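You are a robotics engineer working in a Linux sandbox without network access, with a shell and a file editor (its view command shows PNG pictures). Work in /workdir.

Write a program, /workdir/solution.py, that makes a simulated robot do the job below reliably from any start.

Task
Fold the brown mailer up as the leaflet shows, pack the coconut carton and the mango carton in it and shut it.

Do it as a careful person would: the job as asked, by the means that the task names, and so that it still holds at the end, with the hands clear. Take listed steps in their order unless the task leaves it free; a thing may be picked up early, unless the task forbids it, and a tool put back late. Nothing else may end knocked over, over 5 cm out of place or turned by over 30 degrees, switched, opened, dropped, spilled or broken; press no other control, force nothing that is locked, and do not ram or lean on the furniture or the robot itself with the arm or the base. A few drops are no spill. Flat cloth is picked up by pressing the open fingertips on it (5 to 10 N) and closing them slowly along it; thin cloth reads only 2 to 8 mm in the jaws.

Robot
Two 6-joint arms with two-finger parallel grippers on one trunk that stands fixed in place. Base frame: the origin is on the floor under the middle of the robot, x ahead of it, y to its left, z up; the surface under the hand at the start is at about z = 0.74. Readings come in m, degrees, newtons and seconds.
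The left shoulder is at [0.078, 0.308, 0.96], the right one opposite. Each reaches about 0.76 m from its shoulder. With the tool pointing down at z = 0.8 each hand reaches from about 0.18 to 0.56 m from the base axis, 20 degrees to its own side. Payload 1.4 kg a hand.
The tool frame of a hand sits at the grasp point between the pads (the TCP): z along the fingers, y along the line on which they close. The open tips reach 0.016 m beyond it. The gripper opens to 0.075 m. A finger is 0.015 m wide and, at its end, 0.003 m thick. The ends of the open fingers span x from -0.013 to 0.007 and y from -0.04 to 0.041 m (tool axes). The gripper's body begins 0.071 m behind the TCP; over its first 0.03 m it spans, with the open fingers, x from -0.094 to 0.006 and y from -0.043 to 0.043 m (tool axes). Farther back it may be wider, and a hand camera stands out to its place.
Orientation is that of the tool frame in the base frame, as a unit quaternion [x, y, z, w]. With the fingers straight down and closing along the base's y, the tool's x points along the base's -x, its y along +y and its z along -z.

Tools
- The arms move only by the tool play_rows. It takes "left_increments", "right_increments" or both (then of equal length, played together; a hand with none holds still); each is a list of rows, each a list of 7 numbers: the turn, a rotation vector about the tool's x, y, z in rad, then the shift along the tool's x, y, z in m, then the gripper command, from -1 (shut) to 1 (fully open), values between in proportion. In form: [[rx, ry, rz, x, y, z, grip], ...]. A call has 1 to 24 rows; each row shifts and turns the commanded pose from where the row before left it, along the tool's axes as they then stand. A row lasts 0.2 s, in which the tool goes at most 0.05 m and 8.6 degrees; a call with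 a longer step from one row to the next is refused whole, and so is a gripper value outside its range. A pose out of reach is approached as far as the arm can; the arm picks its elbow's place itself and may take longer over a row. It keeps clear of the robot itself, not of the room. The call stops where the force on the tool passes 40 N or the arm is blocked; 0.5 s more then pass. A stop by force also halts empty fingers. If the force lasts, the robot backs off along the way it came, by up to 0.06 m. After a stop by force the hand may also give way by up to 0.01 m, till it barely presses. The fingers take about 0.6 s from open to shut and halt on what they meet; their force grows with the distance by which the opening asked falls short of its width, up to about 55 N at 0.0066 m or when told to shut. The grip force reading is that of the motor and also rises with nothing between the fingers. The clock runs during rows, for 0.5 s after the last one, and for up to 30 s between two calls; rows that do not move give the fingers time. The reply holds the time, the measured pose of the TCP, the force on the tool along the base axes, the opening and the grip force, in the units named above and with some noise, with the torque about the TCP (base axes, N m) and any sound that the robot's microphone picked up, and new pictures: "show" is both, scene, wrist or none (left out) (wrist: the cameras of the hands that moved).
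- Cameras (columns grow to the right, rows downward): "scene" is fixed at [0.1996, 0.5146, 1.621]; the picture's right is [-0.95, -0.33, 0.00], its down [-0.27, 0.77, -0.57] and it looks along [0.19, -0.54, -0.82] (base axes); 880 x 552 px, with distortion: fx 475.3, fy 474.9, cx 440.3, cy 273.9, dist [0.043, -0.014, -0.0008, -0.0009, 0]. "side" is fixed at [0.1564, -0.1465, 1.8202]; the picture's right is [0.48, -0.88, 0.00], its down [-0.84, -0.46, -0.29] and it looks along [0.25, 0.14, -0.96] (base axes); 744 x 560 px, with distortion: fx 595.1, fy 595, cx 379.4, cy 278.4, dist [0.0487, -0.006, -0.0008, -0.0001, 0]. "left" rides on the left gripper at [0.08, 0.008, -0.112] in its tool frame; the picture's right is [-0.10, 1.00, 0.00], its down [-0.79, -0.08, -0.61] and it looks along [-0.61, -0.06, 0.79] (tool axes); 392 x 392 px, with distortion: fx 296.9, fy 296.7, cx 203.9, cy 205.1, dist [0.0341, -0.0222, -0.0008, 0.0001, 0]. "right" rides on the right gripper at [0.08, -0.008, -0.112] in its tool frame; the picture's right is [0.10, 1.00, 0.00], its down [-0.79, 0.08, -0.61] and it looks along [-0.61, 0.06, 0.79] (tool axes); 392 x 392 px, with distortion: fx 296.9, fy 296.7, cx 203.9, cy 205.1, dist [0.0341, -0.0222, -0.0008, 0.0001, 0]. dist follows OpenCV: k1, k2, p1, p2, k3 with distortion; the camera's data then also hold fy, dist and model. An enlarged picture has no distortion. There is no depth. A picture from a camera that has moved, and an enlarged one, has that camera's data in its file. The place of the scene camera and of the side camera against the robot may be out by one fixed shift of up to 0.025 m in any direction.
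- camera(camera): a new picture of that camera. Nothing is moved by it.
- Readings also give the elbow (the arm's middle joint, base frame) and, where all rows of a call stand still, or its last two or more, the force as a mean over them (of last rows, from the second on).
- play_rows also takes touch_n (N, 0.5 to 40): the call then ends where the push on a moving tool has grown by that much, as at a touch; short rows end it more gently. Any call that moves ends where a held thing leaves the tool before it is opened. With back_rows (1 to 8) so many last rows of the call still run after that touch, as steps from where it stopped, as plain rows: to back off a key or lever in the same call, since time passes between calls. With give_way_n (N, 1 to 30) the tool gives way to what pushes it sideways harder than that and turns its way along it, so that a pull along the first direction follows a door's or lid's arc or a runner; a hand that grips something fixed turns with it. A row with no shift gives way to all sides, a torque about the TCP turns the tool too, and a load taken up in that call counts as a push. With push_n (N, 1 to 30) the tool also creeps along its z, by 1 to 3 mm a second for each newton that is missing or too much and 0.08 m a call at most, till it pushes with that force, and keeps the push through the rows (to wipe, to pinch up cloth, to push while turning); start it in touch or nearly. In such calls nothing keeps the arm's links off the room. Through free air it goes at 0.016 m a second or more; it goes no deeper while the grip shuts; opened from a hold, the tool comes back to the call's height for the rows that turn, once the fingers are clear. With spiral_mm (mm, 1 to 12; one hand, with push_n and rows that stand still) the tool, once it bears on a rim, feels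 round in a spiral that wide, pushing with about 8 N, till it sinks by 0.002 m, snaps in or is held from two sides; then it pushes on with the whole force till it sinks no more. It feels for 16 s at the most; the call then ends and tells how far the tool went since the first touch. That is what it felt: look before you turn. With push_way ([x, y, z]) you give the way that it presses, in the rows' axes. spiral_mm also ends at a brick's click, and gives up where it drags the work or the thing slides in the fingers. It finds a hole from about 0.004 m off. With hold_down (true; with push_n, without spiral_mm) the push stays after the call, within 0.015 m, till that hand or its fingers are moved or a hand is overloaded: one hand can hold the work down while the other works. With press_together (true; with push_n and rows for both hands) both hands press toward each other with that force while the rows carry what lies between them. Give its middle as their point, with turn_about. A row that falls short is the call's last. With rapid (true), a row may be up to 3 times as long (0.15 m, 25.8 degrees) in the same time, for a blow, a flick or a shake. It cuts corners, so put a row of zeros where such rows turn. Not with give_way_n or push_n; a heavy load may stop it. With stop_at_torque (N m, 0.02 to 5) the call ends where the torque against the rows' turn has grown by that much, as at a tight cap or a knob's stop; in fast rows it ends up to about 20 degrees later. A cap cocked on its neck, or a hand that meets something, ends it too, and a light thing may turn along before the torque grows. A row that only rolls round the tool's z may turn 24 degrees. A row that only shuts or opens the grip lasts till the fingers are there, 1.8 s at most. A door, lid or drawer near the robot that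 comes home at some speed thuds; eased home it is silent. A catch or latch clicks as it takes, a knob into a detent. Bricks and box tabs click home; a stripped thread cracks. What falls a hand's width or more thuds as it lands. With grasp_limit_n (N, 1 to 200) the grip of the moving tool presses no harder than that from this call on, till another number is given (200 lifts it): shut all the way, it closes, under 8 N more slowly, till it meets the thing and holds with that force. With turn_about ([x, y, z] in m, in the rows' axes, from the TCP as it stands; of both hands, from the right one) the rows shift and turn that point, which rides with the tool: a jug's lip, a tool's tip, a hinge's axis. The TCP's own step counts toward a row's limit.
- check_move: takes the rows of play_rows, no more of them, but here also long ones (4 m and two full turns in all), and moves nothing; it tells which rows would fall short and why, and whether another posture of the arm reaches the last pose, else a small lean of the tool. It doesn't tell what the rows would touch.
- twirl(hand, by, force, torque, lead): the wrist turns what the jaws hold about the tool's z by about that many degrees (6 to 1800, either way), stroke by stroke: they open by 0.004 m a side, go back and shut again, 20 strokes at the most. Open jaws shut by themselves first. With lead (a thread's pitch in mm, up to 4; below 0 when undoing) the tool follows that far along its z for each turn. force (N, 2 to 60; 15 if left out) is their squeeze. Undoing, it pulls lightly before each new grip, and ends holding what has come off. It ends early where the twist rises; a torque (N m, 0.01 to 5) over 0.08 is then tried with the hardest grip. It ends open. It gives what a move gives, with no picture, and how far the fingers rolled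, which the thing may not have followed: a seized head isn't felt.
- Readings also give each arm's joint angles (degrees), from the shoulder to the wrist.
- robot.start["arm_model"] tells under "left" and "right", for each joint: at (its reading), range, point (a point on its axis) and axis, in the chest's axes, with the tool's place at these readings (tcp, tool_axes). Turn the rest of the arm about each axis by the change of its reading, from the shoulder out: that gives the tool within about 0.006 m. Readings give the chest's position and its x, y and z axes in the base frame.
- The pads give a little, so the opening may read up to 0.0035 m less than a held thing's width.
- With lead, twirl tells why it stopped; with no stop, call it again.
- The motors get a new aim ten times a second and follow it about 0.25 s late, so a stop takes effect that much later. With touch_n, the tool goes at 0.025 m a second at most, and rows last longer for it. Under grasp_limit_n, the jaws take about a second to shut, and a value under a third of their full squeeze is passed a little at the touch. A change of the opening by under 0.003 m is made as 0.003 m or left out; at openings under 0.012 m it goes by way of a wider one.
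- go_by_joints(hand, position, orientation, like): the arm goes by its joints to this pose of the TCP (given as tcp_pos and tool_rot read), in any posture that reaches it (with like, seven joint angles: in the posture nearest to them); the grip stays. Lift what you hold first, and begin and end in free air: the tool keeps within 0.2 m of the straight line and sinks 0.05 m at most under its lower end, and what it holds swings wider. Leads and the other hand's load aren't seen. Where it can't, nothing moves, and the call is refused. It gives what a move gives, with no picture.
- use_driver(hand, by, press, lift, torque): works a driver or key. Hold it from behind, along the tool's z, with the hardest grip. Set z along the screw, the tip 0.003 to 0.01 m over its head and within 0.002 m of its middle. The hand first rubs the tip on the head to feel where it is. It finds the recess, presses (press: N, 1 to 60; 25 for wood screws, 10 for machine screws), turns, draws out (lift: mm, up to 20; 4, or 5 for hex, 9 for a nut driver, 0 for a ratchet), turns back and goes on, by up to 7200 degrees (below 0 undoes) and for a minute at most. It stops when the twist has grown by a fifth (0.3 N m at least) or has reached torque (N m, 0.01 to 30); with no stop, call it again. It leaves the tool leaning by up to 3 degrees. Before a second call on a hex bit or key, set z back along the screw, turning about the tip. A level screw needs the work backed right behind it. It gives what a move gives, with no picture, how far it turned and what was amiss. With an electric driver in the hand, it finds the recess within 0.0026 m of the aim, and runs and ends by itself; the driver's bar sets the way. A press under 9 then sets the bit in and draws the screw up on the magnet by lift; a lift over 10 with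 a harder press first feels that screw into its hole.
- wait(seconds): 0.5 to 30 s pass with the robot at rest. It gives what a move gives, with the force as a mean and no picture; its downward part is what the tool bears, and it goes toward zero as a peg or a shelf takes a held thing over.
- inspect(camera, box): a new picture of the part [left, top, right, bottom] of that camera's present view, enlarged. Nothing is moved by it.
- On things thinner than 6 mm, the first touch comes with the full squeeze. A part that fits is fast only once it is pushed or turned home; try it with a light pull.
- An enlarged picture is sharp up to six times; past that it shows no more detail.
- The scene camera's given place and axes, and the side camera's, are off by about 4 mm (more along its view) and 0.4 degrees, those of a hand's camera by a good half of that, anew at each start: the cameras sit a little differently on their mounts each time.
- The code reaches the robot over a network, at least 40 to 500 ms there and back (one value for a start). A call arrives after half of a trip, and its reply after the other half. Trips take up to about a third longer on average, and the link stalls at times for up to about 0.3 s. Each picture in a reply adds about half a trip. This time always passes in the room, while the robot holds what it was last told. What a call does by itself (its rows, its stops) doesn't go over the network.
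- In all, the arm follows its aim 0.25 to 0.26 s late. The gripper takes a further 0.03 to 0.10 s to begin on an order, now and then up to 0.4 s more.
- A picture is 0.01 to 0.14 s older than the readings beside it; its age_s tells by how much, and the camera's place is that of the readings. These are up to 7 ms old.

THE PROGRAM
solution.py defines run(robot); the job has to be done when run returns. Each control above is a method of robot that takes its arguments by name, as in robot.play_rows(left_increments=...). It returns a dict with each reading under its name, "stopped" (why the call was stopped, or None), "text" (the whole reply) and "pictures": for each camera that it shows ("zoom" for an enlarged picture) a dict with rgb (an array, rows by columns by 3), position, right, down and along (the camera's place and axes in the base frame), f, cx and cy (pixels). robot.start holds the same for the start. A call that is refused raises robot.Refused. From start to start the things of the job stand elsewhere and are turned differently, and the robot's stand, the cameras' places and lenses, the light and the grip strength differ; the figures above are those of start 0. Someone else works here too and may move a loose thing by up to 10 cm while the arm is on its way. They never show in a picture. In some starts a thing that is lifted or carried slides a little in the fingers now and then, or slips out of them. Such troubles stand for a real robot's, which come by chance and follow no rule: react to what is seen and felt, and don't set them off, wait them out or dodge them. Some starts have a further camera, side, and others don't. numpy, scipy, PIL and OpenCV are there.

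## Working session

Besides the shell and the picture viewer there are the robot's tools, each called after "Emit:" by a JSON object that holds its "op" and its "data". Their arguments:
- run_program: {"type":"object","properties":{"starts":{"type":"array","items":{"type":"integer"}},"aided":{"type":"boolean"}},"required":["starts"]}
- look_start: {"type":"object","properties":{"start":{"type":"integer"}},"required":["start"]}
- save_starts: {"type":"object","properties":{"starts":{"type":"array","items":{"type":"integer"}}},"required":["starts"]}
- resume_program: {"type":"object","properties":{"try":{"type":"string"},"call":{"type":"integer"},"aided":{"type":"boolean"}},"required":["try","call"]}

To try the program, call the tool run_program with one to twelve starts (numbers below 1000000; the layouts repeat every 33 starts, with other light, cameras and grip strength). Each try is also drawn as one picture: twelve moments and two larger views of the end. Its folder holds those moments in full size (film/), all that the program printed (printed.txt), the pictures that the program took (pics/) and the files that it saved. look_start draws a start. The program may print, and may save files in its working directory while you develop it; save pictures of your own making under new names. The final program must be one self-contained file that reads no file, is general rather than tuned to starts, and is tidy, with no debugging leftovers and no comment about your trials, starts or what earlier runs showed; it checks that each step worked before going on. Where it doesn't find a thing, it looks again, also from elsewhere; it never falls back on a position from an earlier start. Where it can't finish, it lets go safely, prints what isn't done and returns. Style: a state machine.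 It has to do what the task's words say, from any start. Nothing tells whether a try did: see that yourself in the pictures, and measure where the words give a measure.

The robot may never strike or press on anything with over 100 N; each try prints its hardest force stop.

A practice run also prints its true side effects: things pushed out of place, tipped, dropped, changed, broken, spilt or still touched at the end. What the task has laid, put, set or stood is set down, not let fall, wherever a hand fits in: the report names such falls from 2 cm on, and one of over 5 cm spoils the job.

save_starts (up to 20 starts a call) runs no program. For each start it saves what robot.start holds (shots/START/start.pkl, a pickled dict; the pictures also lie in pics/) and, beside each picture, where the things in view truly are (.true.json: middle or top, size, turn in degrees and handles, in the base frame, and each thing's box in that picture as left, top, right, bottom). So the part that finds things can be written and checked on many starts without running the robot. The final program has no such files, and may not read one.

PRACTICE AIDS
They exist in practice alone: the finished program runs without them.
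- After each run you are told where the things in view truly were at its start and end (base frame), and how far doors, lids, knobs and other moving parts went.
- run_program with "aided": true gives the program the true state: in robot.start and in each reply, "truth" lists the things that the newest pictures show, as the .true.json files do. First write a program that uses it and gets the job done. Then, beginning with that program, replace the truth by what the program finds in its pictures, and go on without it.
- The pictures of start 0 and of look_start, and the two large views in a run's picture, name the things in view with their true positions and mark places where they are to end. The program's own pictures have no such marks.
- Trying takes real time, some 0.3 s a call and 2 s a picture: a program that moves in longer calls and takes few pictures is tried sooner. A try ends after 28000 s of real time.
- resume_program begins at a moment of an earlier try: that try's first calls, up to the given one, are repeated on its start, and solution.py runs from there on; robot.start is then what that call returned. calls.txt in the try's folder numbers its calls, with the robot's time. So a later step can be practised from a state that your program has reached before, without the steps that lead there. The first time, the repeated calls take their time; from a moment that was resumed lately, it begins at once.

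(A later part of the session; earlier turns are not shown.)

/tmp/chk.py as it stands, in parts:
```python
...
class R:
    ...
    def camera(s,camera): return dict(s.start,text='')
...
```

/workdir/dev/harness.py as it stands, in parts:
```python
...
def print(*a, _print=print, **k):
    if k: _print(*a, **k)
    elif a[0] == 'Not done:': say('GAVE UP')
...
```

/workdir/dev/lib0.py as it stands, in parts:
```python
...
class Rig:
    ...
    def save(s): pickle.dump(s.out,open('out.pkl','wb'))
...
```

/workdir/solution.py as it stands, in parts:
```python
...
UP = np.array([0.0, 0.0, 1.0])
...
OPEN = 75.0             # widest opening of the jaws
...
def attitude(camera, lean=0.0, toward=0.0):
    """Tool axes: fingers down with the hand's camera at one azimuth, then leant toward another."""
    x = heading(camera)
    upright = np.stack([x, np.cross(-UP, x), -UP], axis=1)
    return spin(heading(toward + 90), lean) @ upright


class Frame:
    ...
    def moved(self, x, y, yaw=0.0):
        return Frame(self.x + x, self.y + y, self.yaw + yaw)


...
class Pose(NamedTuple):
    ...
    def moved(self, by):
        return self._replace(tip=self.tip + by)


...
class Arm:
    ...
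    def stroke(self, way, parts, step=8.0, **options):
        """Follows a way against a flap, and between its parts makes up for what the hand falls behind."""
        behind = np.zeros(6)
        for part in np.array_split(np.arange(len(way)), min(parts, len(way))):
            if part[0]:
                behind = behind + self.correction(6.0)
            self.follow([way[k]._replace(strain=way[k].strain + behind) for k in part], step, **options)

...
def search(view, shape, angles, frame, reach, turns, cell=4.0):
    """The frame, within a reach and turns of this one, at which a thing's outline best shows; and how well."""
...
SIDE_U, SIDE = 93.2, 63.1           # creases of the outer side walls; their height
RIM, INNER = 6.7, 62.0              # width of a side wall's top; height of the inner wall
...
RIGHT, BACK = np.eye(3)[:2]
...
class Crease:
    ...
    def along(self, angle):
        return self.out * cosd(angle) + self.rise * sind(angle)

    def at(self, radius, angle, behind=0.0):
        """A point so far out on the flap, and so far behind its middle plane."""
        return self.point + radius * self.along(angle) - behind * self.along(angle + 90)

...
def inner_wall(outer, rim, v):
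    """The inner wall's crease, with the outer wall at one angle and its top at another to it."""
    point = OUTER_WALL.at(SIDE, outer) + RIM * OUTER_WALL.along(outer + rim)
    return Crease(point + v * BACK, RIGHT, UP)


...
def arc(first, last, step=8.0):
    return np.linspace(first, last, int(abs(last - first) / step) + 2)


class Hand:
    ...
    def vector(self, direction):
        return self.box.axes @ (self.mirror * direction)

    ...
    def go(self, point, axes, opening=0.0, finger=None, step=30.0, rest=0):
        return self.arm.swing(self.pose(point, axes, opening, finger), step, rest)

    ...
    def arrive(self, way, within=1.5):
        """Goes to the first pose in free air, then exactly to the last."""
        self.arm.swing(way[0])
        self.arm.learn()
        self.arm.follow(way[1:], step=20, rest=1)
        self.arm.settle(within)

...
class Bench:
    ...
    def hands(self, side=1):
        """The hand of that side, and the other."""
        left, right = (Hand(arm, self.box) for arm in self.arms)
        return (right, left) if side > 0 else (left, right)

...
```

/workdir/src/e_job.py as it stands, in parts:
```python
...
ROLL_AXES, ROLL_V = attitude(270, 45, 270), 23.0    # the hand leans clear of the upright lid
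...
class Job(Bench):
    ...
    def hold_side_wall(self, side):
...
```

Emit:
{"op": "run_program", "data": {"starts": [217582,889504], "aided": true}}

```text
start 217582: the program ran to its end; ended at 951 s after 455 calls; force stops 0; side effects: mailer right side is still touched; mailer right inner is still touched; picture: runs/115_start217582/film.png
truly, at the start (base frame, m): brown mailer middle [0.358, 0.045, 0.741], turned -161.0 degrees; coconut carton middle [0.395, 0.316, 0.75], turned -37.0 degrees; brown mailer inside top [0.359, 0.042, 0.743], turned -161.0 degrees; mango carton middle [0.389, -0.369, 0.75], turned 75.0 degrees; brown mailer right lid wing middle [0.314, -0.154, 0.741], turned to 0.0 degrees (shut 90.0, open 0.0); brown mailer right back ear middle [0.277, -0.074, 0.741], turned to 0.0 degrees (shut 90.0, open 0.0); brown mailer lid middle [0.414, -0.12, 0.741], turned to -0.0 degrees (shut 90.0, open 0.0); brown mailer back wall middle [0.386, -0.038, 0.741], turned to -0.0 degrees (shut 90.0, open 0.0); brown mailer tuck flap middle [0.441, -0.198, 0.741], turned to -0.0 degrees (shut 90.0, open 0.0); brown mailer right outer wall middle [0.239, 0.005, 0.741], turned to -0.0 degrees (shut 90.0, open 0.0); brown mailer right wall top middle [0.206, -0.006, 0.741], turned to -0.0 degrees (shut 90.0, open 0.0); brown mailer right inner wall middle [0.174, -0.017, 0.741], turned to -0.0 degrees (shut 90.0, open 0.0); brown mailer left lid wing middle [0.514, -0.086, 0.741], turned to 0.0 degrees (shut 90.0, open 0.0); brown mailer left back ear middle [0.494, 0.0, 0.741], turned to 0.0 degrees (shut 90.0, open 0.0); brown mailer right front ear middle [0.221, 0.09, 0.741], turned to -0.0 degrees (shut 90.0, open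 0.0); brown mailer front wall middle [0.33, 0.128, 0.741], turned to 0.0 degrees (shut 90.0, open 0.0)
truly, at the end (base frame, m): brown mailer middle [0.395, -0.001, 0.742], turned -88.0 degrees; coconut carton middle [0.459, 0.382, 0.75], turned 1.0 degrees; brown mailer inside top [0.399, -0.001, 0.743], turned -88.0 degrees; mango carton middle [0.386, -0.368, 0.75], turned 76.0 degrees; brown mailer right outer wall middle [0.397, -0.095, 0.773], turned to 89.6 degrees (shut 90.0, open 0.0); brown mailer right inner wall middle [0.397, -0.088, 0.774], turned to 91.8 degrees (shut 90.0, open 0.0); brown mailer right back ear middle [0.43, -0.09, 0.772], turned to 89.5 degrees (shut 90.0, open 0.0); brown mailer right wall top middle [0.397, -0.091, 0.805], turned to 88.7 degrees (shut 90.0, open 0.0); brown mailer right front ear middle [0.365, -0.092, 0.772], turned to 89.5 degrees (shut 90.0, open 0.0); brown mailer back wall middle [0.452, 0.001, 0.773], turned to 88.2 degrees (shut 90.0, open 0.0); brown mailer right lid wing middle [0.458, -0.104, 0.86], turned to 0.0 degrees (shut 90.0, open 0.0); brown mailer left lid wing middle [0.451, 0.106, 0.86], turned to 0.6 degrees (shut 90.0, open 0.0); brown mailer front wall middle [0.337, -0.003, 0.773], turned to 88.2 degrees (shut 90.0, open 0.0); brown mailer lid middle [0.455, 0.001, 0.859], turned to -0.1 degrees (shut 90.0, open 0.0); brown mailer left front ear middle [0.36, 0.088, 0.772], turned to 89.5 degrees (shut 90.0, open 0.0); brown mailer left back ear middle [0.425, 0.097, 0.772], turned to 74.5 degrees (shut 90.0, open 0.0)
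truly, parts that move: brown mailer right lid wing turns from 90 (shut) to 0 (open) degrees: 0 at the start, 0 to 0 on the way, 0 at the end; brown mailer right back ear turns from 90 (shut) to 0 (open) degrees: 0 at the start, 0 to 151.3 on the way, 89.5 at the end; brown mailer lid turns from 90 (shut) to 0 (open) degrees: -0 at the start, -0.1 to -0 on the way, -0.1 at the end; brown mailer back wall turns from 90 (shut) to 0 (open) degrees: -0 at the start, -0 to 88.2 on the way, 88.2 at the end; brown mailer tuck flap turns from 90 (shut) to 0 (open) degrees: -0 at the start, -0 to -0 on the way, 0 at the end; brown mailer right outer wall turns from 90 (shut) to 0 (open) degrees: -0 at the start, -0 to 90.4 on the way, 89.6 at the end; brown mailer right wall top turns from 90 (shut) to 0 (open) degrees: -0 at the start, -0.1 to 98.5 on the way, 88.7 at the end; brown mailer right inner wall turns from 90 (shut) to 0 (open) degrees: -0 at the start, -0 to 110 on the way, 91.8 at the end

start 889504: the program ran to its end; ended at 1036 s after 450 calls; force stops 0; side effects: mailer right side is still touched; mailer right inner is still touched; mailer right roll is still touched; picture: runs/115_start889504/film.png
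truly, at the start (base frame, m): brown mailer middle [0.429, -0.141, 0.741], turned -90.0 degrees; coconut carton middle [0.544, 0.231, 0.75], turned -156.0 degrees; brown mailer inside top [0.433, -0.141, 0.743], turned -90.0 degrees; mango carton middle [0.567, -0.379, 0.75], turned -150.0 degrees; brown mailer right inner wall middle [0.43, -0.336, 0.741], turned to 0.0 degrees (shut 90.0, open 0.0); brown mailer right wall top middle [0.43, -0.301, 0.741], turned to 0.0 degrees (shut 90.0, open 0.0); brown mailer right front ear middle [0.343, -0.256, 0.741], turned to -0.0 degrees (shut 90.0, open 0.0); brown mailer right outer wall middle [0.43, -0.266, 0.741], turned to -0.0 degrees (shut 90.0, open 0.0)
truly, at the end (base frame, m): brown mailer middle [0.388, -0.002, 0.741], turned -87.0 degrees; coconut carton middle [0.46, 0.378, 0.75], turned 180.0 degrees; brown mailer inside top [0.392, -0.002, 0.743], turned -87.0 degrees; mango carton middle [0.466, -0.435, 0.75], turned -180.0 degrees; brown mailer right outer wall middle [0.392, -0.095, 0.773], turned to 89.6 degrees (shut 90.0, open 0.0); brown mailer right inner wall middle [0.392, -0.089, 0.774], turned to 90.5 degrees (shut 90.0, open 0.0); brown mailer right back ear middle [0.423, -0.09, 0.772], turned to 89.5 degrees (shut 90.0, open 0.0); brown mailer right front ear middle [0.361, -0.093, 0.771], turned to 89.5 degrees (shut 90.0, open 0.0); brown mailer right wall top middle [0.392, -0.092, 0.805], turned to 90.0 degrees (shut 90.0, open 0.0); brown mailer back wall middle [0.444, 0.001, 0.773], turned to 90.0 degrees (shut 90.0, open 0.0); brown mailer right lid wing middle [0.449, -0.104, 0.86], turned to 0.0 degrees (shut 90.0, open 0.0); brown mailer front wall middle [0.332, -0.005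, 0.773], turned to 90.9 degrees (shut 90.0, open 0.0); brown mailer left lid wing middle [0.439, 0.106, 0.86], turned to 0.5 degrees (shut 90.0, open 0.0); brown mailer lid middle [0.444, 0.001, 0.859], turned to -0.1 degrees (shut 90.0, open 0.0); brown mailer left front ear middle [0.352, 0.085, 0.771], turned to 92.6 degrees (shut 90.0, open 0.0); brown mailer left back ear middle [0.415, 0.096, 0.772], turned to 74.1 degrees (shut 90.0, open 0.0)
truly, parts that move: brown mailer right inner wall turns from 90 (shut) to 0 (open) degrees: 0 at the start, 0 to 109 on the way, 90.5 at the end; brown mailer right wall top turns from 90 (shut) to 0 (open) degrees: 0 at the start, -0.1 to 98.2 on the way, 90 at the end; brown mailer right front ear turns from 90 (shut) to 0 (open) degrees: -0 at the start, -51.5 to 151.5 on the way, 89.5 at the end; brown mailer right outer wall turns from 90 (shut) to 0 (open) degrees: -0 at the start, -0 to 90.4 on the way, 89.6 at the end; brown mailer left inner wall turns from 90 (shut) to 0 (open) degrees: 0 at the start, 0 to 0.1 on the way, 0 at the end; brown mailer left wall top turns from 90 (shut) to 0 (open) degrees: 0 at the start, -0.1 to 0 on the way, -0.1 at the end; brown mailer left outer wall turns from 90 (shut) to 0 (open) degrees: -0 at the start, -0 to 0.2 on the way, 0 at the end; brown mailer left back ear turns from 90 (shut) to 0 (open) degrees: 0 at the start, 0 to 150.7 on the way, 74.1 at the end
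```

```bash
cd /workdir && cat src/*.py > solution.py; for s in 217582 889504; do echo "== $s"; sed -n '/roll in the right/,$p' runs/115_start$s/full.txt | sed 's/\[[^]]*\] //; s/\(be\|fe\|w\)L=[-0-9]* //g;s/ front=.*inR/ inR/' | cut -c1-190 | head -26; done
```

```text
== 217582
15 roll in the right side #414 885s
#415 890s r tip 128 -30 162 |e -2 0 2 |F 0 1 0 |g 75  back=88 inR=19 topR=4
#416 892s r tip 242 21 130 |e 3 -2 -3 |F -1 2 -0 |g 75  back=88 inR=19 topR=4
#417 893s r tip 237 25 77 |e -3 2 3 |F 1 -1 2 |g 75  back=88 inR=19 outR=37 topR=4
#418 894s r tip 239 25 74 |e -1 2 0 |F 0 -0 2 |g 75  back=88 inR=19 outR=37 topR=4
#419 897s r tip 164 29 109 |e -5 6 4 |F 2 -2 1 |g 75  back=88 beR=89 inR=27 outR=61 topR=8
#420 900s r tip 123 23 102 |e -4 -0 1 |F 2 -2 2 |g 75  beR=89 feR=93 inR=30 outR=83 topR=10
#421 901s r tip 109 23 89 |e 0 0 1 |F 4 -2 3 |g 75  beR=90 feR=93 inR=40 outR=90 topR=16
#422 902s r tip 100 23 79 |e -0 -0 -0 |F 2 -1 4 |g 75  beR=90 feR=93 inR=46 outR=90 topR=36
#423 904s r tip 84 23 61 |e 4 0 -2 |F 1 -1 3 |g 75  beR=90 feR=93 inR=46 outR=90 topR=62
#424 906s r tip 75 23 51 |e -0 0 1 |F 0 -0 3 |g 58  back=88 beR=89 feR=93 inR=50 outR=82 topR=71
#425 907s r tip 76 22 38 |e 2 -1 -1 |F -1 0 3 |g 46  back=88 beR=89 feR=91 inR=55 outR=87 topR=80
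#426 908s r tip 79 21 28 |e 1 -2 -1 |F 0 -1 4 |g 33  back=88 beR=90 feR=90 inR=54 outR=89 topR=96
#427 909s r tip 83 23 25 |e -1 -0 2 |F 0 -4 8 |g 25  back=88 beR=90 feR=90 inR=61 outR=90 topR=98
#428 910s r tip 85 24 25 |e -5 1 4 |F 2 -4 9 |g 22  back=88 beR=90 feR=90 inR=75 outR=90 topR=89
#429 912s r tip 86 26 26 |e -4 3 5 |F 2 -3 8 |g 13  back=88 beR=90 feR=90 inR=104 outR=90 topR=70
#430 913s r tip 88 28 24 |e -2 5 5 |F 2 -6 14 |g 11  back=88 beR=90 feR=90 inR=108 outR=90 topR=69
#431 914s r tip 87 28 21 |e -2 5 5 |F 2 -3 10 |g 10  back=88 beR=90 feR=90 inR=109 outR=90 topR=70
#432 916s r tip 87 28 17 |e -3 5 3 |F 1 -3 12 |g 10  back=88 beR=90 feR=90 inR=109 outR=90 topR=69
#433 917s r tip 87 28 14 |e -3 5 4 |F 5 -9 29 |g 10  back=88 beR=90 feR=90 inR=109 outR=90 topR=69
#434 918s r tip 87 28 15 |e -3 5 4 |F 1 -3 25 |g 10  back=88 beR=90 feR=90 inR=109 outR=90 topR=69
#435 920s r tip 87 27 14 |e -2 4 3 |F 3 -6 29 |g 10  back=88 beR=90 feR=90 inR=109 outR=90 topR=69
#436 921s r tip 87 28 15 |e -3 5 4 |F 4 -6 21 |g 10  back=88 beR=90 feR=90 inR=109 outR=90 topR=69
#437 922s r tip 87 27 14 |e -3 4 4 |F 5 -8 30 |g 10  back=88 beR=90 feR=90 inR=110 outR=90 topR=69
#438 923s r tip 85 28 15 |e -5 5 4 |F 2 -4 21 |g 14  back=88 beR=90 feR=90 inR=109 outR=90 topR=70
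#439 925s r tip 87 26 24 |e -3 3 3 |F -0 2 -2 |g 17  back=88 beR=90 feR=90 inR=109 outR=90 topR=70
== 889504
15 roll in the right side #404 952s
#405 958s r tip 130 -32 158 |e -0 -2 -2 |F -1 2 0 |g 75  back=90 inR=12 topR=3
#406 960s r tip 233 22 136 |e -0 -1 -3 |F -1 1 0 |g 75  back=90 inR=12 topR=3
#407 962s r tip 233 22 81 |e -1 -1 2 |F -0 -1 2 |g 75 |O -2 -0 6  back=90 inR=12 outR=41 topR=3
#408 965s r tip 161 27 112 |e -5 4 5 |F 2 -2 2 |g 75 |O -2 -2 6  back=90 beR=89 inR=18 outR=67 topR=8
#409 967s r tip 127 21 101 |e 0 -2 0 |F 2 -2 1 |g 75  beR=89 feR=89 inR=18 outR=87 topR=8
#410 969s r tip 110 22 86 |e 2 -1 -2 |F 3 -1 4 |g 75  beR=90 feR=90 inR=28 outR=90 topR=31
#411 970s r tip 99 24 81 |e -0 1 2 |F 1 -0 4 |g 75  beR=90 feR=90 inR=28 outR=90 topR=48
#412 972s r tip 82 23 63 |e 2 0 -0 |F 2 -2 2 |g 75 |O -2 -1 6  back=90 beR=90 feR=90 inR=28 outR=90 topR=75
#413 974s r tip 71 23 51 |e -4 0 0 |F -0 -0 2 |g 58  back=90 beR=89 feR=90 inR=31 outR=85 topR=86
#414 975s r tip 75 22 39 |e 1 -1 -0 |F -0 -1 3 |g 44  back=90 beR=89 feR=89 inR=34 outR=88 topR=98
#415 977s r tip 78 23 29 |e -1 -0 -0 |F -0 0 3 |g 37 |O -3 -3 6  back=90 beR=90 feR=90 inR=47 outR=89 topR=98
#416 978s r tip 83 23 24 |e -0 -0 2 |F 1 -5 11 |g 24  back=90 beR=90 feR=90 inR=64 outR=90 topR=97
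#417 980s r tip 85 25 26 |e -5 2 5 |F 2 -1 3 |g 20 |O -2 -1 6  back=90 beR=90 feR=90 inR=79 outR=89 topR=86
#418 982s r tip 88 25 26 |e -2 2 5 |F -0 -0 -0 |g 11  back=90 beR=90 feR=90 inR=108 outR=90 topR=70
#419 983s r tip 88 25 24 |e -2 2 5 |F 1 -3 6 |g 11  back=90 beR=90 feR=90 inR=108 outR=90 topR=70
#420 985s r tip 88 26 21 |e -2 3 5 |F 0 -1 8 |g 11  back=90 beR=90 feR=90 inR=108 outR=90 topR=70
#421 986s r tip 86 25 17 |e -3 2 4 |F 0 1 8 |g 11 |O -2 -1 6  back=90 beR=90 feR=90 inR=108 outR=90 topR=70
#422 988s r tip 86 24 15 |e -4 1 5 |F 5 -6 27 |g 11  back=90 beR=90 feR=90 inR=109 outR=90 topR=70
#423 989s r tip 86 25 15 |e -3 2 5 |F 3 -2 21 |g 11 |O -2 -1 6  back=90 beR=90 feR=90 inR=109 outR=90 topR=69
#424 991s r tip 88 25 14 |e -2 2 5 |F 4 -5 29 |g 11  back=90 beR=90 feR=90 inR=109 outR=90 topR=70
#425 992s r tip 88 26 15 |e -2 3 6 |F 1 -1 19 |g 11 |O -2 -2 8  back=90 beR=90 feR=90 inR=109 outR=90 topR=70
#426 994s r tip 88 25 14 |e -1 2 5 |F 5 -9 27 |g 11  back=90 beR=90 feR=90 inR=109 outR=90 topR=69
#427 995s r tip 87 26 15 |e -3 3 7 |F 2 -6 23 |g 14 |O -2 -1 6  back=90 beR=90 feR=90 inR=108 outR=90 topR=70
#428 997s r tip 88 25 23 |e -2 2 2 |F 1 0 -2 |g 17  back=90 beR=90 feR=90 inR=108 outR=90 topR=70
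#429 999s r tip 89 24 23 |e -0 1 2 |F -0 -0 -1 |g 8 STOP stopped in row 3 (right hand): the held thing left the tool; the comma  back=90 beR=90 feR=90 inR=103 outR=90 topR=77
```

```bash
cd /workdir && sed -n 404,432p runs/114_start217582/calls.txt | tr '\n' ';'; ls runs/114_start217582/pics/*.png | sed 's/.*\///' | tail -24 | tr '\n' ' '; ls runs/114_start217582/film; cat > /tmp/peek.py <<'EOF'
import numpy as np, cv2
def run(robot):
    s = robot.start
    print(s['text'][:600] if 'text' in s else '')
    for cam in ('left', 'right', 'scene'):
        r = robot.camera(camera=cam)
        print(cam, {t['name'][13:]: t['now'] for t in r.get('truth') or [] if 'now' in t})
    for t in r['truth']:
        if t['name'] == 'brown mailer': print(t['centre'], t['yaw'], t['tilt'])
    robot.inspect(camera='scene', box=[250, 120, 520, 290])
EOF
cp /tmp/peek.py solution.py
```

```text
404 868.7 s camera;405 871.9 s play_rows;406 872.0 s camera;407 877.3 s play_rows;408 878.9 s play_rows;409 880.4 s play_rows;410 881.5 s play_rows;411 884.6 s play_rows;412 886.9 s play_rows;413 888.6 s play_rows;414 889.8 s play_rows;415 891.5 s play_rows;416 893.2 s play_rows;417 894.3 s play_rows;418 895.3 s play_rows;419 896.8 s play_rows;420 897.7 s play_rows;421 899.2 s play_rows;422 900.9 s play_rows;423 902.1 s play_rows;424 906.3 s play_rows;425 907.1 s go_by_joints;426 908.0 s play_rows;427 909.6 s play_rows;428 911.7 s play_rows;429 915.2 s play_rows;430 916.1 s go_by_joints;431 918.8 s play_rows;432 918.9 s camera;483_right.png 485_right.png 493_left.png 495_left.png 510_right.png 512_right.png 524_right.png 526_right.png 616_right.png 618_right.png 627_left.png 629_left.png 644_right.png 646_right.png 654_right.png 657_right.png 748_right.png 750_right.png 757_left.png 759_left.png 775_right.png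 777_right.png 786_right.png 788_right.png 00_0s.png
01_46s.png
02_78s.png
03_159s.png
04_217s.png
05_338s.png
06_470s.png
07_583s.png
08_721s.png
09_988s.png
10_1214s.png
11_1464s.png
```

Emit:
{"op": "resume_program", "data": {"try": "114_start217582", "call": 413, "aided": true}}

```text
start 217582: the program ran to its end; ended at 889 s after 4 calls; force stops 0; side effects: mailer left back ear is still touched; mailer right inner is still touched; picture: runs/116_start217582/film.png
truly, at the start (base frame, m): brown mailer middle [0.358, 0.045, 0.741], turned -161.0 degrees; coconut carton middle [0.395, 0.316, 0.75], turned -37.0 degrees; brown mailer inside top [0.359, 0.042, 0.743], turned -161.0 degrees; mango carton middle [0.389, -0.369, 0.75], turned 75.0 degrees; brown mailer right lid wing middle [0.314, -0.154, 0.741], turned to 0.0 degrees (shut 90.0, open 0.0); brown mailer right back ear middle [0.277, -0.074, 0.741], turned to 0.0 degrees (shut 90.0, open 0.0); brown mailer lid middle [0.414, -0.12, 0.741], turned to -0.0 degrees (shut 90.0, open 0.0); brown mailer back wall middle [0.386, -0.038, 0.741], turned to -0.0 degrees (shut 90.0, open 0.0); brown mailer tuck flap middle [0.441, -0.198, 0.741], turned to -0.0 degrees (shut 90.0, open 0.0); brown mailer right outer wall middle [0.239, 0.005, 0.741], turned to -0.0 degrees (shut 90.0, open 0.0); brown mailer right wall top middle [0.206, -0.006, 0.741], turned to -0.0 degrees (shut 90.0, open 0.0); brown mailer right inner wall middle [0.174, -0.017, 0.741], turned to -0.0 degrees (shut 90.0, open 0.0); brown mailer left lid wing middle [0.514, -0.086, 0.741], turned to 0.0 degrees (shut 90.0, open 0.0); brown mailer left back ear middle [0.494, 0.0, 0.741], turned to 0.0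 degrees (shut 90.0, open 0.0); brown mailer right front ear middle [0.221, 0.09, 0.741], turned to -0.0 degrees (shut 90.0, open 0.0); brown mailer front wall middle [0.33, 0.128, 0.741], turned to 0.0 degrees (shut 90.0, open 0.0)
truly, at the end (base frame, m): brown mailer middle [0.39, 0.003, 0.741], turned -88.0 degrees; coconut carton middle [0.461, 0.382, 0.75], turned 1.0 degrees; brown mailer inside top [0.394, 0.003, 0.743], turned -88.0 degrees; mango carton middle [0.384, -0.369, 0.75], turned 76.0 degrees; brown mailer left back ear middle [0.419, 0.101, 0.772], turned to 73.0 degrees (shut 90.0, open 0.0); brown mailer right wall top middle [0.394, -0.089, 0.808], turned to 13.3 degrees (shut 90.0, open 0.0); brown mailer right inner wall middle [0.393, -0.062, 0.827], turned to 45.3 degrees (shut 90.0, open 0.0); brown mailer right lid wing middle [0.451, -0.1, 0.86], turned to 0.0 degrees (shut 90.0, open 0.0); brown mailer left front ear middle [0.355, 0.092, 0.771], turned to 88.4 degrees (shut 90.0, open 0.0); brown mailer left outer wall middle [0.385, 0.127, 0.742], turned to 0.0 degrees (shut 90.0, open 0.0); brown mailer right outer wall middle [0.394, -0.09, 0.773], turned to 90.3 degrees (shut 90.0, open 0.0); brown mailer right back ear middle [0.425, -0.086, 0.772], turned to 89.9 degrees (shut 90.0, open 0.0); brown mailer left wall top middle [0.384, 0.162, 0.742], turned to -0.1 degrees (shut 90.0, open 0.0); brown mailer left lid wing middle [0.442, 0.11, 0.86], turned to 0.6 degrees (shut 90.0, open 0.0); brown mailer right front ear middle [0.363, -0.089, 0.771], turned to 89.9 degrees (shut 90.0, open 0.0); brown mailer left inner wall middle [0.382, 0.197, 0.742], turned to 0.0 degrees (shut 90.0, open 0.0)
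truly, parts that move: brown mailer right lid wing turns from 90 (shut) to 0 (open) degrees: 0 at the start, 0 to 0 on the way, 0 at the end; brown mailer right back ear turns from 90 (shut) to 0 (open) degrees: 0 at the start, 0 to 150.6 on the way, 89.9 at the end; brown mailer lid turns from 90 (shut) to 0 (open) degrees: -0 at the start, -0.1 to -0 on the way, -0.1 at the end; brown mailer back wall turns from 90 (shut) to 0 (open) degrees: -0 at the start, -0 to 89.8 on the way, 89.8 at the end; brown mailer tuck flap turns from 90 (shut) to 0 (open) degrees: -0 at the start, -0 to -0 on the way, 0 at the end; brown mailer right outer wall turns from 90 (shut) to 0 (open) degrees: -0 at the start, -0 to 90.3 on the way, 90.3 at the end; brown mailer right wall top turns from 90 (shut) to 0 (open) degrees: -0 at the start, -0.1 to 17.1 on the way, 13.3 at the end; brown mailer right inner wall turns from 90 (shut) to 0 (open) degrees: -0 at the start, -0 to 45.3 on the way, 45.3 at the end
time_s: 888.6
left_tcp_pos: [0.404, 0.1015, 0.7881]
left_tool_rot: [0.085, 0.894, -0.063, 0.436]
left_contact_force: [-1.4, 0.7, 6.5]
left_torque: [-0.09, -0.05, 0.02]
left_finger_gap: 0.0022
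left_grasp_force: 55.9
left_joint angles: [35.3, 25.0, 0.0, 143.2, -38.3, 107.0, 16.5]
left_elbow: [0.1669, 0.224, 1.199]
right_tcp_pos: [0.4015, -0.0951, 0.852]
right_tool_rot: [-0.022, 0.914, 0.044, 0.402]
right_contact_force: [-1.8, -2.0, 3.0]
right_torque: [0.09, 0.02, 0.06]
right_finger_gap: 0.0749
right_grasp_force: 0.0
right_joint angles: [37.1, 11.7, 0.0, 134.0, -9.5, 111.3, 25.7]
right_elbow: [0.
left {'left back ear': 73.0, 'right wall top': 13.2, 'right inner wall': 45.3, 'right lid wing': 0.0, 'left front ear': 88.4, 'left outer wall': 0.0, 'right outer wall': 90.3, 'right back ear': 89.8, 'left wall top': -0.1, 'left lid wing': 0.6, 'right front ear': 89.8, 'left inner wall': 0.0}
right {'left back ear': 73.0, 'right wall top': 13.3, 'right inner wall': 45.3, 'right lid wing': 0.0, 'left front ear': 88.4, 'left outer wall': 0.0, 'right outer wall': 90.3, 'right back ear': 89.8, 'left wall top': -0.1, 'left lid wing': 0.6, 'right front ear': 89.8, 'left inner wall': 0.0}
scene {'left back ear': 73.0, 'right wall top': 13.3, 'right inner wall': 45.3, 'right lid wing': 0.0, 'left front ear': 88.4, 'left outer wall': 0.0, 'right outer wall': 90.3, 'right back ear': 89.9, 'left wall top': -0.1, 'left lid wing': 0.6, 'right front ear': 89.9, 'left inner wall': 0.0}
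[0.39, 0.003, 0.741] -88.0 0
```

```bash
cd /workdir && cat src/*.py > solution.py; ls runs/116*/pics | tail -12
```

```text
467_left.json
467_left.png
468_right.json
468_right.png
469_scene.json
469_scene.png
470_zoom.json
470_zoom.png
```

```bash
cd /workdir && diff <(sed -n '/def roll_side/,/def side_stands/p' runs/102_start889504/solution.py) <(sed -n '/def roll_side/,/def side_stands/p' src/e_job.py); for r in runs/0[6-9]*/solution.py runs/10*/solution.py; do grep -h "reach = np.interp(angle" $r; done | sort | uniq -c
cat > /tmp/e25.py <<'EOF'
def roll(self, side, knots, reaches, off=(0, 0, 0), stop_at=165):
    if side < 0:
        self.hold_side_wall(1)
    hand, _ = self.hands(side)
    now, clicks = min(self.angle("outer", side), 65), self.link.clicks
    def pose(outer, inner, load=0.0, drag=0.0):
        flap, angle = inner_wall(outer, inner / 2, ROLL_V), outer + inner
        reach = np.interp(angle, knots, reaches)
        tip = flap.at(INNER, angle) + flap.at(reach - INNER, max(angle, 90), 3.5) - flap.point
        opening = np.interp(inner, (100, 125), (OPEN, SIDE_U + 3 - tip[0]))
        return hand.pose(tip + np.array(off) * (inner < 120), ROLL_AXES, opening, -RIGHT, load * 45 / reach * flap.along(angle + 90) - drag * UP)
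    start = pose(now - 6, 16).moved(hand.vector(10 * RIGHT))
    hand.go([130, -30, 160], attitude(270, 30, 270), OPEN)
    hand.arrive([start.moved(60 * UP), start], 3.0)
    way = [pose(outer, np.interp(outer, (now, now + 15, 88), (18, 35, 40)), 1.0) for outer in arc(now, 88)]
    way += [pose(90, inner, np.interp(inner, (40, 110, 130), (1.5, 2.5, 0)), np.interp(inner, (110, 130), (0, 2.5)))
            for inner in arc(46, 165)]
    hand.arm.stroke(way, 9, 7, grasp_limit_n=25)
def experiment(job):
    roll(job, 1, *ARGS)
EOF
cat > /tmp/try.sh <<'EOF'
#!/bin/bash
cd /workdir; (cat /tmp/e25.py; echo "ARGS = $2") > /tmp/e25x.py; python dev/build.py /tmp/e25x.py $1
EOF
cat > /tmp/res.sh <<'EOF'
#!/bin/bash
cd /workdir; cat src/*.py > solution.py; d=$(ls -d runs/* | sort | tail -1); echo $d; cat $d/log.txt 2>/dev/null | cut -c1-200 | head -8
tail -n 9 $d/full.txt | python -c "
import sys,re
for l in sys.stdin:
    g=lambda k:(re.search(k+r'=(-?\d+)',l) or [0,'?'])[1]
    print(l.split('|g')[0].split('s ',1)[1], (re.search(r'\[.*?\]',l) or [''])[0], 'out',g('out[RL]'),'top',g('top[RL]'),'in',g('in[RL]'))"
EOF
chmod +x /tmp/try.sh /tmp/res.sh; /tmp/try.sh 115_start217582:15 "((105, 128, 165, 190), (45, 26, 26, 45), (0, 0, 4))"
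```

```text
11c11
<             reach = np.interp(angle, (105, 128, 145, 200, 245), (45, 14, 13, 24, 45))
---
>             reach = np.interp(angle, (105, 128, 165, 190), (45, 26, 26, 45))
      1             reach = np.interp(angle, (105, 128, 140, 250), (45, 24, 28, 46))
     21             reach = np.interp(angle, (105, 128, 145, 200, 245), (45, 14, 13, 24, 45))
      1             reach = np.interp(angle, (105, 128, 155, 190), (45, 15, 15, 45))
     46             reach = np.interp(angle, (105, 128, 165, 190), (45, 26, 26, 45))
     68             reach = np.interp(angle, (105, 128, 165, 190), (45, 26, 26, 45))    # near its foot, the wall's top bends first
resume try 115_start217582 call 414
```

Emit:
{"op": "resume_program", "data": {"try": "115_start217582", "call": 414, "aided": true}}

```text
start 217582: the program ran to its end; ended at 908 s after 13 calls; force stops 0; side effects: mailer left back ear is still touched; mailer right side is still touched; mailer right inner is still touched; picture: runs/117_start217582/film.png
truly, at the start (base frame, m): brown mailer middle [0.358, 0.045, 0.741], turned -161.0 degrees; coconut carton middle [0.395, 0.316, 0.75], turned -37.0 degrees; brown mailer inside top [0.359, 0.042, 0.743], turned -161.0 degrees; mango carton middle [0.389, -0.369, 0.75], turned 75.0 degrees; brown mailer right lid wing middle [0.314, -0.154, 0.741], turned to 0.0 degrees (shut 90.0, open 0.0); brown mailer right back ear middle [0.277, -0.074, 0.741], turned to 0.0 degrees (shut 90.0, open 0.0); brown mailer lid middle [0.414, -0.12, 0.741], turned to -0.0 degrees (shut 90.0, open 0.0); brown mailer back wall middle [0.386, -0.038, 0.741], turned to -0.0 degrees (shut 90.0, open 0.0); brown mailer tuck flap middle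 [0.441, -0.198, 0.741], turned to -0.0 degrees (shut 90.0, open 0.0); brown mailer right outer wall middle [0.239, 0.005, 0.741], turned to -0.0 degrees (shut 90.0, open 0.0); brown mailer right wall top middle [0.206, -0.006, 0.741], turned to -0.0 degrees (shut 90.0, open 0.0); brown mailer right inner wall middle [0.174, -0.017, 0.741], turned to -0.0 degrees (shut 90.0, open 0.0); brown mailer left lid wing middle [0.514, -0.086, 0.741], turned to 0.0 degrees (shut 90.0, open 0.0); brown mailer left back ear middle [0.494, 0.0, 0.741], turned to 0.0 degrees (shut 90.0, open 0.0); brown mailer right front ear middle [0.221, 0.09, 0.741], turned to -0.0 degrees (shut 90.0, open 0.0); brown mailer front wall middle [0.33, 0.128, 0.741], turned to 0.0 degrees (shut 90.0, open 0.0)
truly, at the end (base frame, m): brown mailer middle [0.392, -0.001, 0.741], turned -89.0 degrees; coconut carton middle [0.459, 0.382, 0.75], turned 1.0 degrees; brown mailer inside top [0.396, -0.001, 0.743], turned -89.0 degrees; mango carton middle [0.386, -0.368, 0.75], turned 76.0 degrees; brown mailer right inner wall middle [0.393, -0.077, 0.775], turned to 65.7 degrees (shut 90.0, open 0.0); brown mailer right outer wall middle [0.393, -0.094, 0.773], turned to 89.9 degrees (shut 90.0, open 0.0); brown mailer right back ear middle [0.426, -0.091, 0.772], turned to 89.5 degrees (shut 90.0, open 0.0); brown mailer left back ear middle [0.424, 0.096, 0.772], turned to 75.2 degrees (shut 90.0, open 0.0); brown mailer right wall top middle [0.393, -0.091, 0.804], turned to 95.2 degrees (shut 90.0, open 0.0); brown mailer right front ear middle [0.361, -0.091, 0.772], turned to 91.4 degrees (shut 90.0, open 0.0); brown mailer left front ear middle [0.359, 0.089, 0.772], turned to 89.4 degrees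 (shut 90.0, open 0.0); brown mailer left outer wall middle [0.39, 0.124, 0.742], turned to 0.0 degrees (shut 90.0, open 0.0); brown mailer left wall top middle [0.39, 0.159, 0.742], turned to -0.0 degrees (shut 90.0, open 0.0); brown mailer left lid wing middle [0.451, 0.105, 0.86], turned to 0.6 degrees (shut 90.0, open 0.0); brown mailer back wall middle [0.45, 0.0, 0.773], turned to 88.1 degrees (shut 90.0, open 0.0); brown mailer right lid wing middle [0.454, -0.105, 0.86], turned to 0.0 degrees (shut 90.0, open 0.0)
truly, parts that move: brown mailer right lid wing turns from 90 (shut) to 0 (open) degrees: 0 at the start, 0 to 0 on the way, 0 at the end; brown mailer right back ear turns from 90 (shut) to 0 (open) degrees: 0 at the start, 0 to 151.3 on the way, 89.5 at the end; brown mailer lid turns from 90 (shut) to 0 (open) degrees: -0 at the start, -0.1 to -0 on the way, -0.1 at the end; brown mailer back wall turns from 90 (shut) to 0 (open) degrees: -0 at the start, -0 to 88.1 on the way, 88.1 at the end; brown mailer tuck flap turns from 90 (shut) to 0 (open) degrees: -0 at the start, -0 to -0 on the way, 0 at the end; brown mailer right outer wall turns from 90 (shut) to 0 (open) degrees: -0 at the start, -0 to 90.4 on the way, 89.9 at the end; brown mailer right wall top turns from 90 (shut) to 0 (open) degrees: -0 at the start, -0.1 to 95.2 on the way, 95.2 at the end; brown mailer right inner wall turns from 90 (shut) to 0 (open) degrees: -0 at the start, -0 to 65.7 on the way, 65.7 at the end
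```

```bash
/tmp/res.sh; cd /workdir; grep -n "go_by_joints" runs/102_start889504/calls.txt | head -4; grep "camera" runs/102_start889504/calls.txt | awk '$1>370 && $1<480' | tr '\n' ';'; for r in runs/0[6-9]* runs/10*; do grep -q "45, 14, 13\|45, 15, 15\|45, 24, 28" $r/solution.py && echo -n "$(basename $r) "; done
```

```text
runs/117_start217582
r tip 164 28 113 |e -5 5 3 |F 2 -1 1  [392 -1 1 -89/0] out 60 top 8 in 27
r tip 124 23 107 |e -3 -0 2 |F 3 -1 2  [392 -1 1 -89/0] out 80 top 11 in 31
r tip 109 23 92 |e -0 -0 -0 |F 2 -1 4  [392 -1 1 -89/0] out 90 top 14 in 37
r tip 101 25 84 |e 1 2 1 |F 3 -1 4  [392 -1 1 -89/0] out 90 top 26 in 49
r tip 85 23 66 |e 4 0 -1 |F 1 -2 4  [392 -1 1 -89/0] out 90 top 49 in 53
r tip 78 22 53 |e 3 -1 -1 |F 1 -1 2  [392 -1 1 -89/0] out 87 top 65 in 55
r tip 73 22 39 |e -2 -1 -0 |F -1 0 2  [392 -1 1 -89/0] out 89 top 76 in 58
r tip 78 22 29 |e -0 -1 -0 |F 0 -0 4  [392 -1 1 -89/0] out 89 top 88 in 59
r tip 83 23 24 |e -1 -0 1 |F 1 -5 10  [392 -1 1 -89/0] out 90 top 95 in 66
412:412 974.0 s go_by_joints
417:417 984.2 s go_by_joints
809:809 1834.8 s go_by_joints
828:828 1883.3 s go_by_joints
382 906.2 s camera;384 910.1 s camera;393 932.4 s camera;395 936.3 s camera;419 987.5 s camera;421 991.4 s camera;429 1009.5 s camera;431 1013.4 s camera;446 1045.8 s camera;448 1049.7 s camera;457 1072.2 s camera;459 1076.1 s camera;461 1080.9 s camera;463 1084.8 s camera;465 1101.3 s camera;467 1105.2 s camera;470 1123.8 s camera;472 1127.8 s camera;475 1140.8 s camera;477 1144.7 s camera;096_start1053 097_start1053 098_start1053 099_start1018 100_start1039 101_start1041 102_start143766 102_start189389 102_start256047 102_start398881 102_start405274 102_start550718 102_start726862 102_start732438 102_start732455 102_start759586 102_start796302 102_start889504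 103_start189389 103_start398881 103_start732438 103_start732455 103_start889504 
```

```bash
cd /workdir && cp /tmp/peek.py solution.py; sed -n 395,412p runs/102_start889504/calls.txt | tr '\n' ';'; cat runs/102_start889504/printed.txt | cut -c1-160 | head -8
```

```text
395 936.3 s camera;396 941.9 s play_rows;397 943.8 s play_rows;398 945.5 s play_rows;399 949.0 s play_rows;400 951.3 s play_rows;401 953.0 s play_rows;402 954.5 s play_rows;403 956.5 s play_rows;404 958.2 s play_rows;405 959.7 s play_rows;406 961.3 s play_rows;407 962.7 s play_rows;408 963.8 s play_rows;409 966.2 s play_rows;410 968.6 s play_rows;411 972.9 s play_rows;412 974.0 s go_by_joints;roll in the right side: stopped in row 2 (right hand): the force on the tool passed its limit at 43 N 
square the back wall: the back wall won't stand upright
roll in the right side: the tabs won't go into their slots
roll in the right side: the tabs won't go into their slots
roll in the right side: the mailer isn't to be seen where it was
square the back wall: stopped in row 7 (left hand): the force on the tool passed its limit at 59 N 
Not done: square the back wall, roll in the right side, bend the left side, roll in the left side, pack the coconut carton, pack the mango carton, fold the left
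```

Emit:
{"op": "resume_program", "data": {"try": "102_start889504", "call": 407, "aided": true}}

```text
start 889504: the program ran to its end; ended at 965 s after 4 calls; force stops 1, the hardest at 43 N; side effects: mailer left back ear is still touched; mailer right side is still touched; mailer right roll is still touched; mailer right inner is still touched; picture: runs/118_start889504/film.png
truly, at the start (base frame, m): brown mailer middle [0.429, -0.141, 0.741], turned -90.0 degrees; coconut carton middle [0.544, 0.231, 0.75], turned -156.0 degrees; brown mailer inside top [0.433, -0.141, 0.743], turned -90.0 degrees; mango carton middle [0.567, -0.379, 0.75], turned -150.0 degrees; brown mailer right inner wall middle [0.43, -0.336, 0.741], turned to 0.0 degrees (shut 90.0, open 0.0); brown mailer right wall top middle [0.43, -0.301, 0.741], turned to 0.0 degrees (shut 90.0, open 0.0); brown mailer right front ear middle [0.343, -0.256, 0.741], turned to -0.0 degrees (shut 90.0, open 0.0); brown mailer right outer wall middle [0.43, -0.266, 0.741], turned to -0.0 degrees (shut 90.0, open 0.0)
truly, at the end (base frame, m): brown mailer middle [0.396, -0.007, 0.741], turned -82.0 degrees; coconut carton middle [0.455, 0.376, 0.75], turned -180.0 degrees; brown mailer inside top [0.4, -0.006, 0.743], turned -82.0 degrees; mango carton middle [0.463, -0.434, 0.75], turned 180.0 degrees; brown mailer left back ear middle [0.416, 0.096, 0.772], turned to 68.8 degrees (shut 90.0, open 0.0); brown mailer right wall top middle [0.408, -0.096, 0.806], turned to 70.7 degrees (shut 90.0, open 0.0); brown mailer right inner wall middle [0.403, -0.063, 0.802], turned to 28.2 degrees (shut 90.0, open 0.0); brown mailer right back ear middle [0.439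, -0.092, 0.772], turned to 89.5 degrees (shut 90.0, open 0.0); brown mailer left front ear middle [0.354, 0.077, 0.771], turned to 92.1 degrees (shut 90.0, open 0.0); brown mailer left outer wall middle [0.379, 0.117, 0.742], turned to 0.2 degrees (shut 90.0, open 0.0); brown mailer right lid wing middle [0.468, -0.104, 0.86], turned to -0.7 degrees (shut 90.0, open 0.0); brown mailer right outer wall middle [0.408, -0.1, 0.773], turned to 89.7 degrees (shut 90.0, open 0.0); brown mailer left wall top middle [0.375, 0.152, 0.742], turned to -0.1 degrees (shut 90.0, open 0.0); brown mailer right front ear middle [0.377, -0.1, 0.771], turned to 89.7 degrees (shut 90.0, open 0.0); brown mailer left lid wing middle [0.439, 0.105, 0.86], turned to 0.5 degrees (shut 90.0, open 0.0); brown mailer lid middle [0.454, 0.001, 0.859], turned to -0.1 degrees (shut 90.0, open 0.0)
truly, parts that move: brown mailer right inner wall turns from 90 (shut) to 0 (open) degrees: 0 at the start, 0 to 29.3 on the way, 28.2 at the end; brown mailer right wall top turns from 90 (shut) to 0 (open) degrees: 0 at the start, -0.1 to 70.7 on the way, 70.7 at the end; brown mailer right front ear turns from 90 (shut) to 0 (open) degrees: -0 at the start, -58.8 to 152 on the way, 89.7 at the end; brown mailer right outer wall turns from 90 (shut) to 0 (open) degrees: -0 at the start, -0 to 90.4 on the way, 89.7 at the end; brown mailer left inner wall turns from 90 (shut) to 0 (open) degrees: 0 at the start, 0 to 0.1 on the way, 0.1 at the end; brown mailer left wall top turns from 90 (shut) to 0 (open) degrees: 0 at the start, -0.1 to 0 on the way, -0.1 at the end; brown mailer left outer wall turns from 90 (shut) to 0 (open) degrees: -0 at the start, -0 to 0.5 on the way, 0.2 at the end; brown mailer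 left back ear turns from 90 (shut) to 0 (open) degrees: 0 at the start, 0 to 150.9 on the way, 68.8 at the end
time_s: 962.7
left_tcp_pos: [0.3988, 0.0988, 0.7875]
left_tool_rot: [0.117, 0.892, -0.053, 0.434]
left_contact_force: [0.1, 0.3, 0.0]
left_torque: [-0.09, 0.03, 0.05]
left_finger_gap: 0.0021
left_grasp_force: 56.1
left_joint angles: [36.4, 24.7, 0.0, 143.3, -37.7, 107.1, 13.5]
left_elbow: [0.1649, 0.2229, 1.2]
right_tcp_pos: [0.4339, -0.0733, 0.827]
right_tool_rot: [0.035, 0.865, -0.001, 0.501]
right_contact_force: [-2.9, -0.8, 8.4]
right_torque: [-0.06, -0.01, -0.02]
right_finger_gap: 0.0267
right_grasp_force: 1.4
right_joint angles: [42.5, 25.7, 0.0, 131.9, -28.7, 127.7, 28.6]
right_elbow: [
left {'left back ear': 68.8, 'right wall top': 70.1, 'right inner wall': 29.0, 'right back ear': 89.5, 'left front ear': 92.1, 'left outer wall': 0.5, 'right lid wing': -0.7, 'right outer wall': 89.8, 'left wall top': -0.1, 'right front ear': 89.7, 'left lid wing': 0.5, 'lid': -0.2}
right {'left back ear': 68.8, 'right wall top': 70.2, 'right inner wall': 29.0, 'right back ear': 89.5, 'left front ear': 92.1, 'left outer wall': 0.5, 'right lid wing': -0.7, 'right outer wall': 89.7, 'left wall top': -0.1, 'right front ear': 89.7, 'left lid wing': 0.5, 'lid': -0.2}
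scene {'left back ear': 68.8, 'right wall top': 70.2, 'right inner wall': 29.0, 'right back ear': 89.5, 'left front ear': 92.1, 'left outer wall': 0.5, 'right lid wing': -0.7, 'right outer wall': 89.7, 'left wall top': -0.1, 'right front ear': 89.7, 'left lid wing': 0.5, 'lid': -0.2}
[0.396, -0.007, 0.743] -82.0 2
```

```bash
cd /workdir && cat src/*.py > solution.py; python - <<'EOF'
import glob
from PIL import Image
ims=[]
for r in ('116','118'):
    for k in ('left','right','zoom'):
        f=sorted(glob.glob(f'/workdir/runs/{r}*/pics/*_{k}.png'))[-1]
        im=Image.open(f).convert('RGB'); im=im.resize((int(im.width*392/im.height),392)); ims.append(im)
W=sum(i.width for i in ims[:3]); out=Image.new('RGB',(W,784))
for n,im in enumerate(ims):
    out.paste(im,(sum(i.width for i in ims[n//3*3:n]),392*(n//3)))
out.point(lambda v:min(255,int(255*(v/255)**0.7))).save('/tmp/peek.png')
EOF
```

```text
(no output)
```

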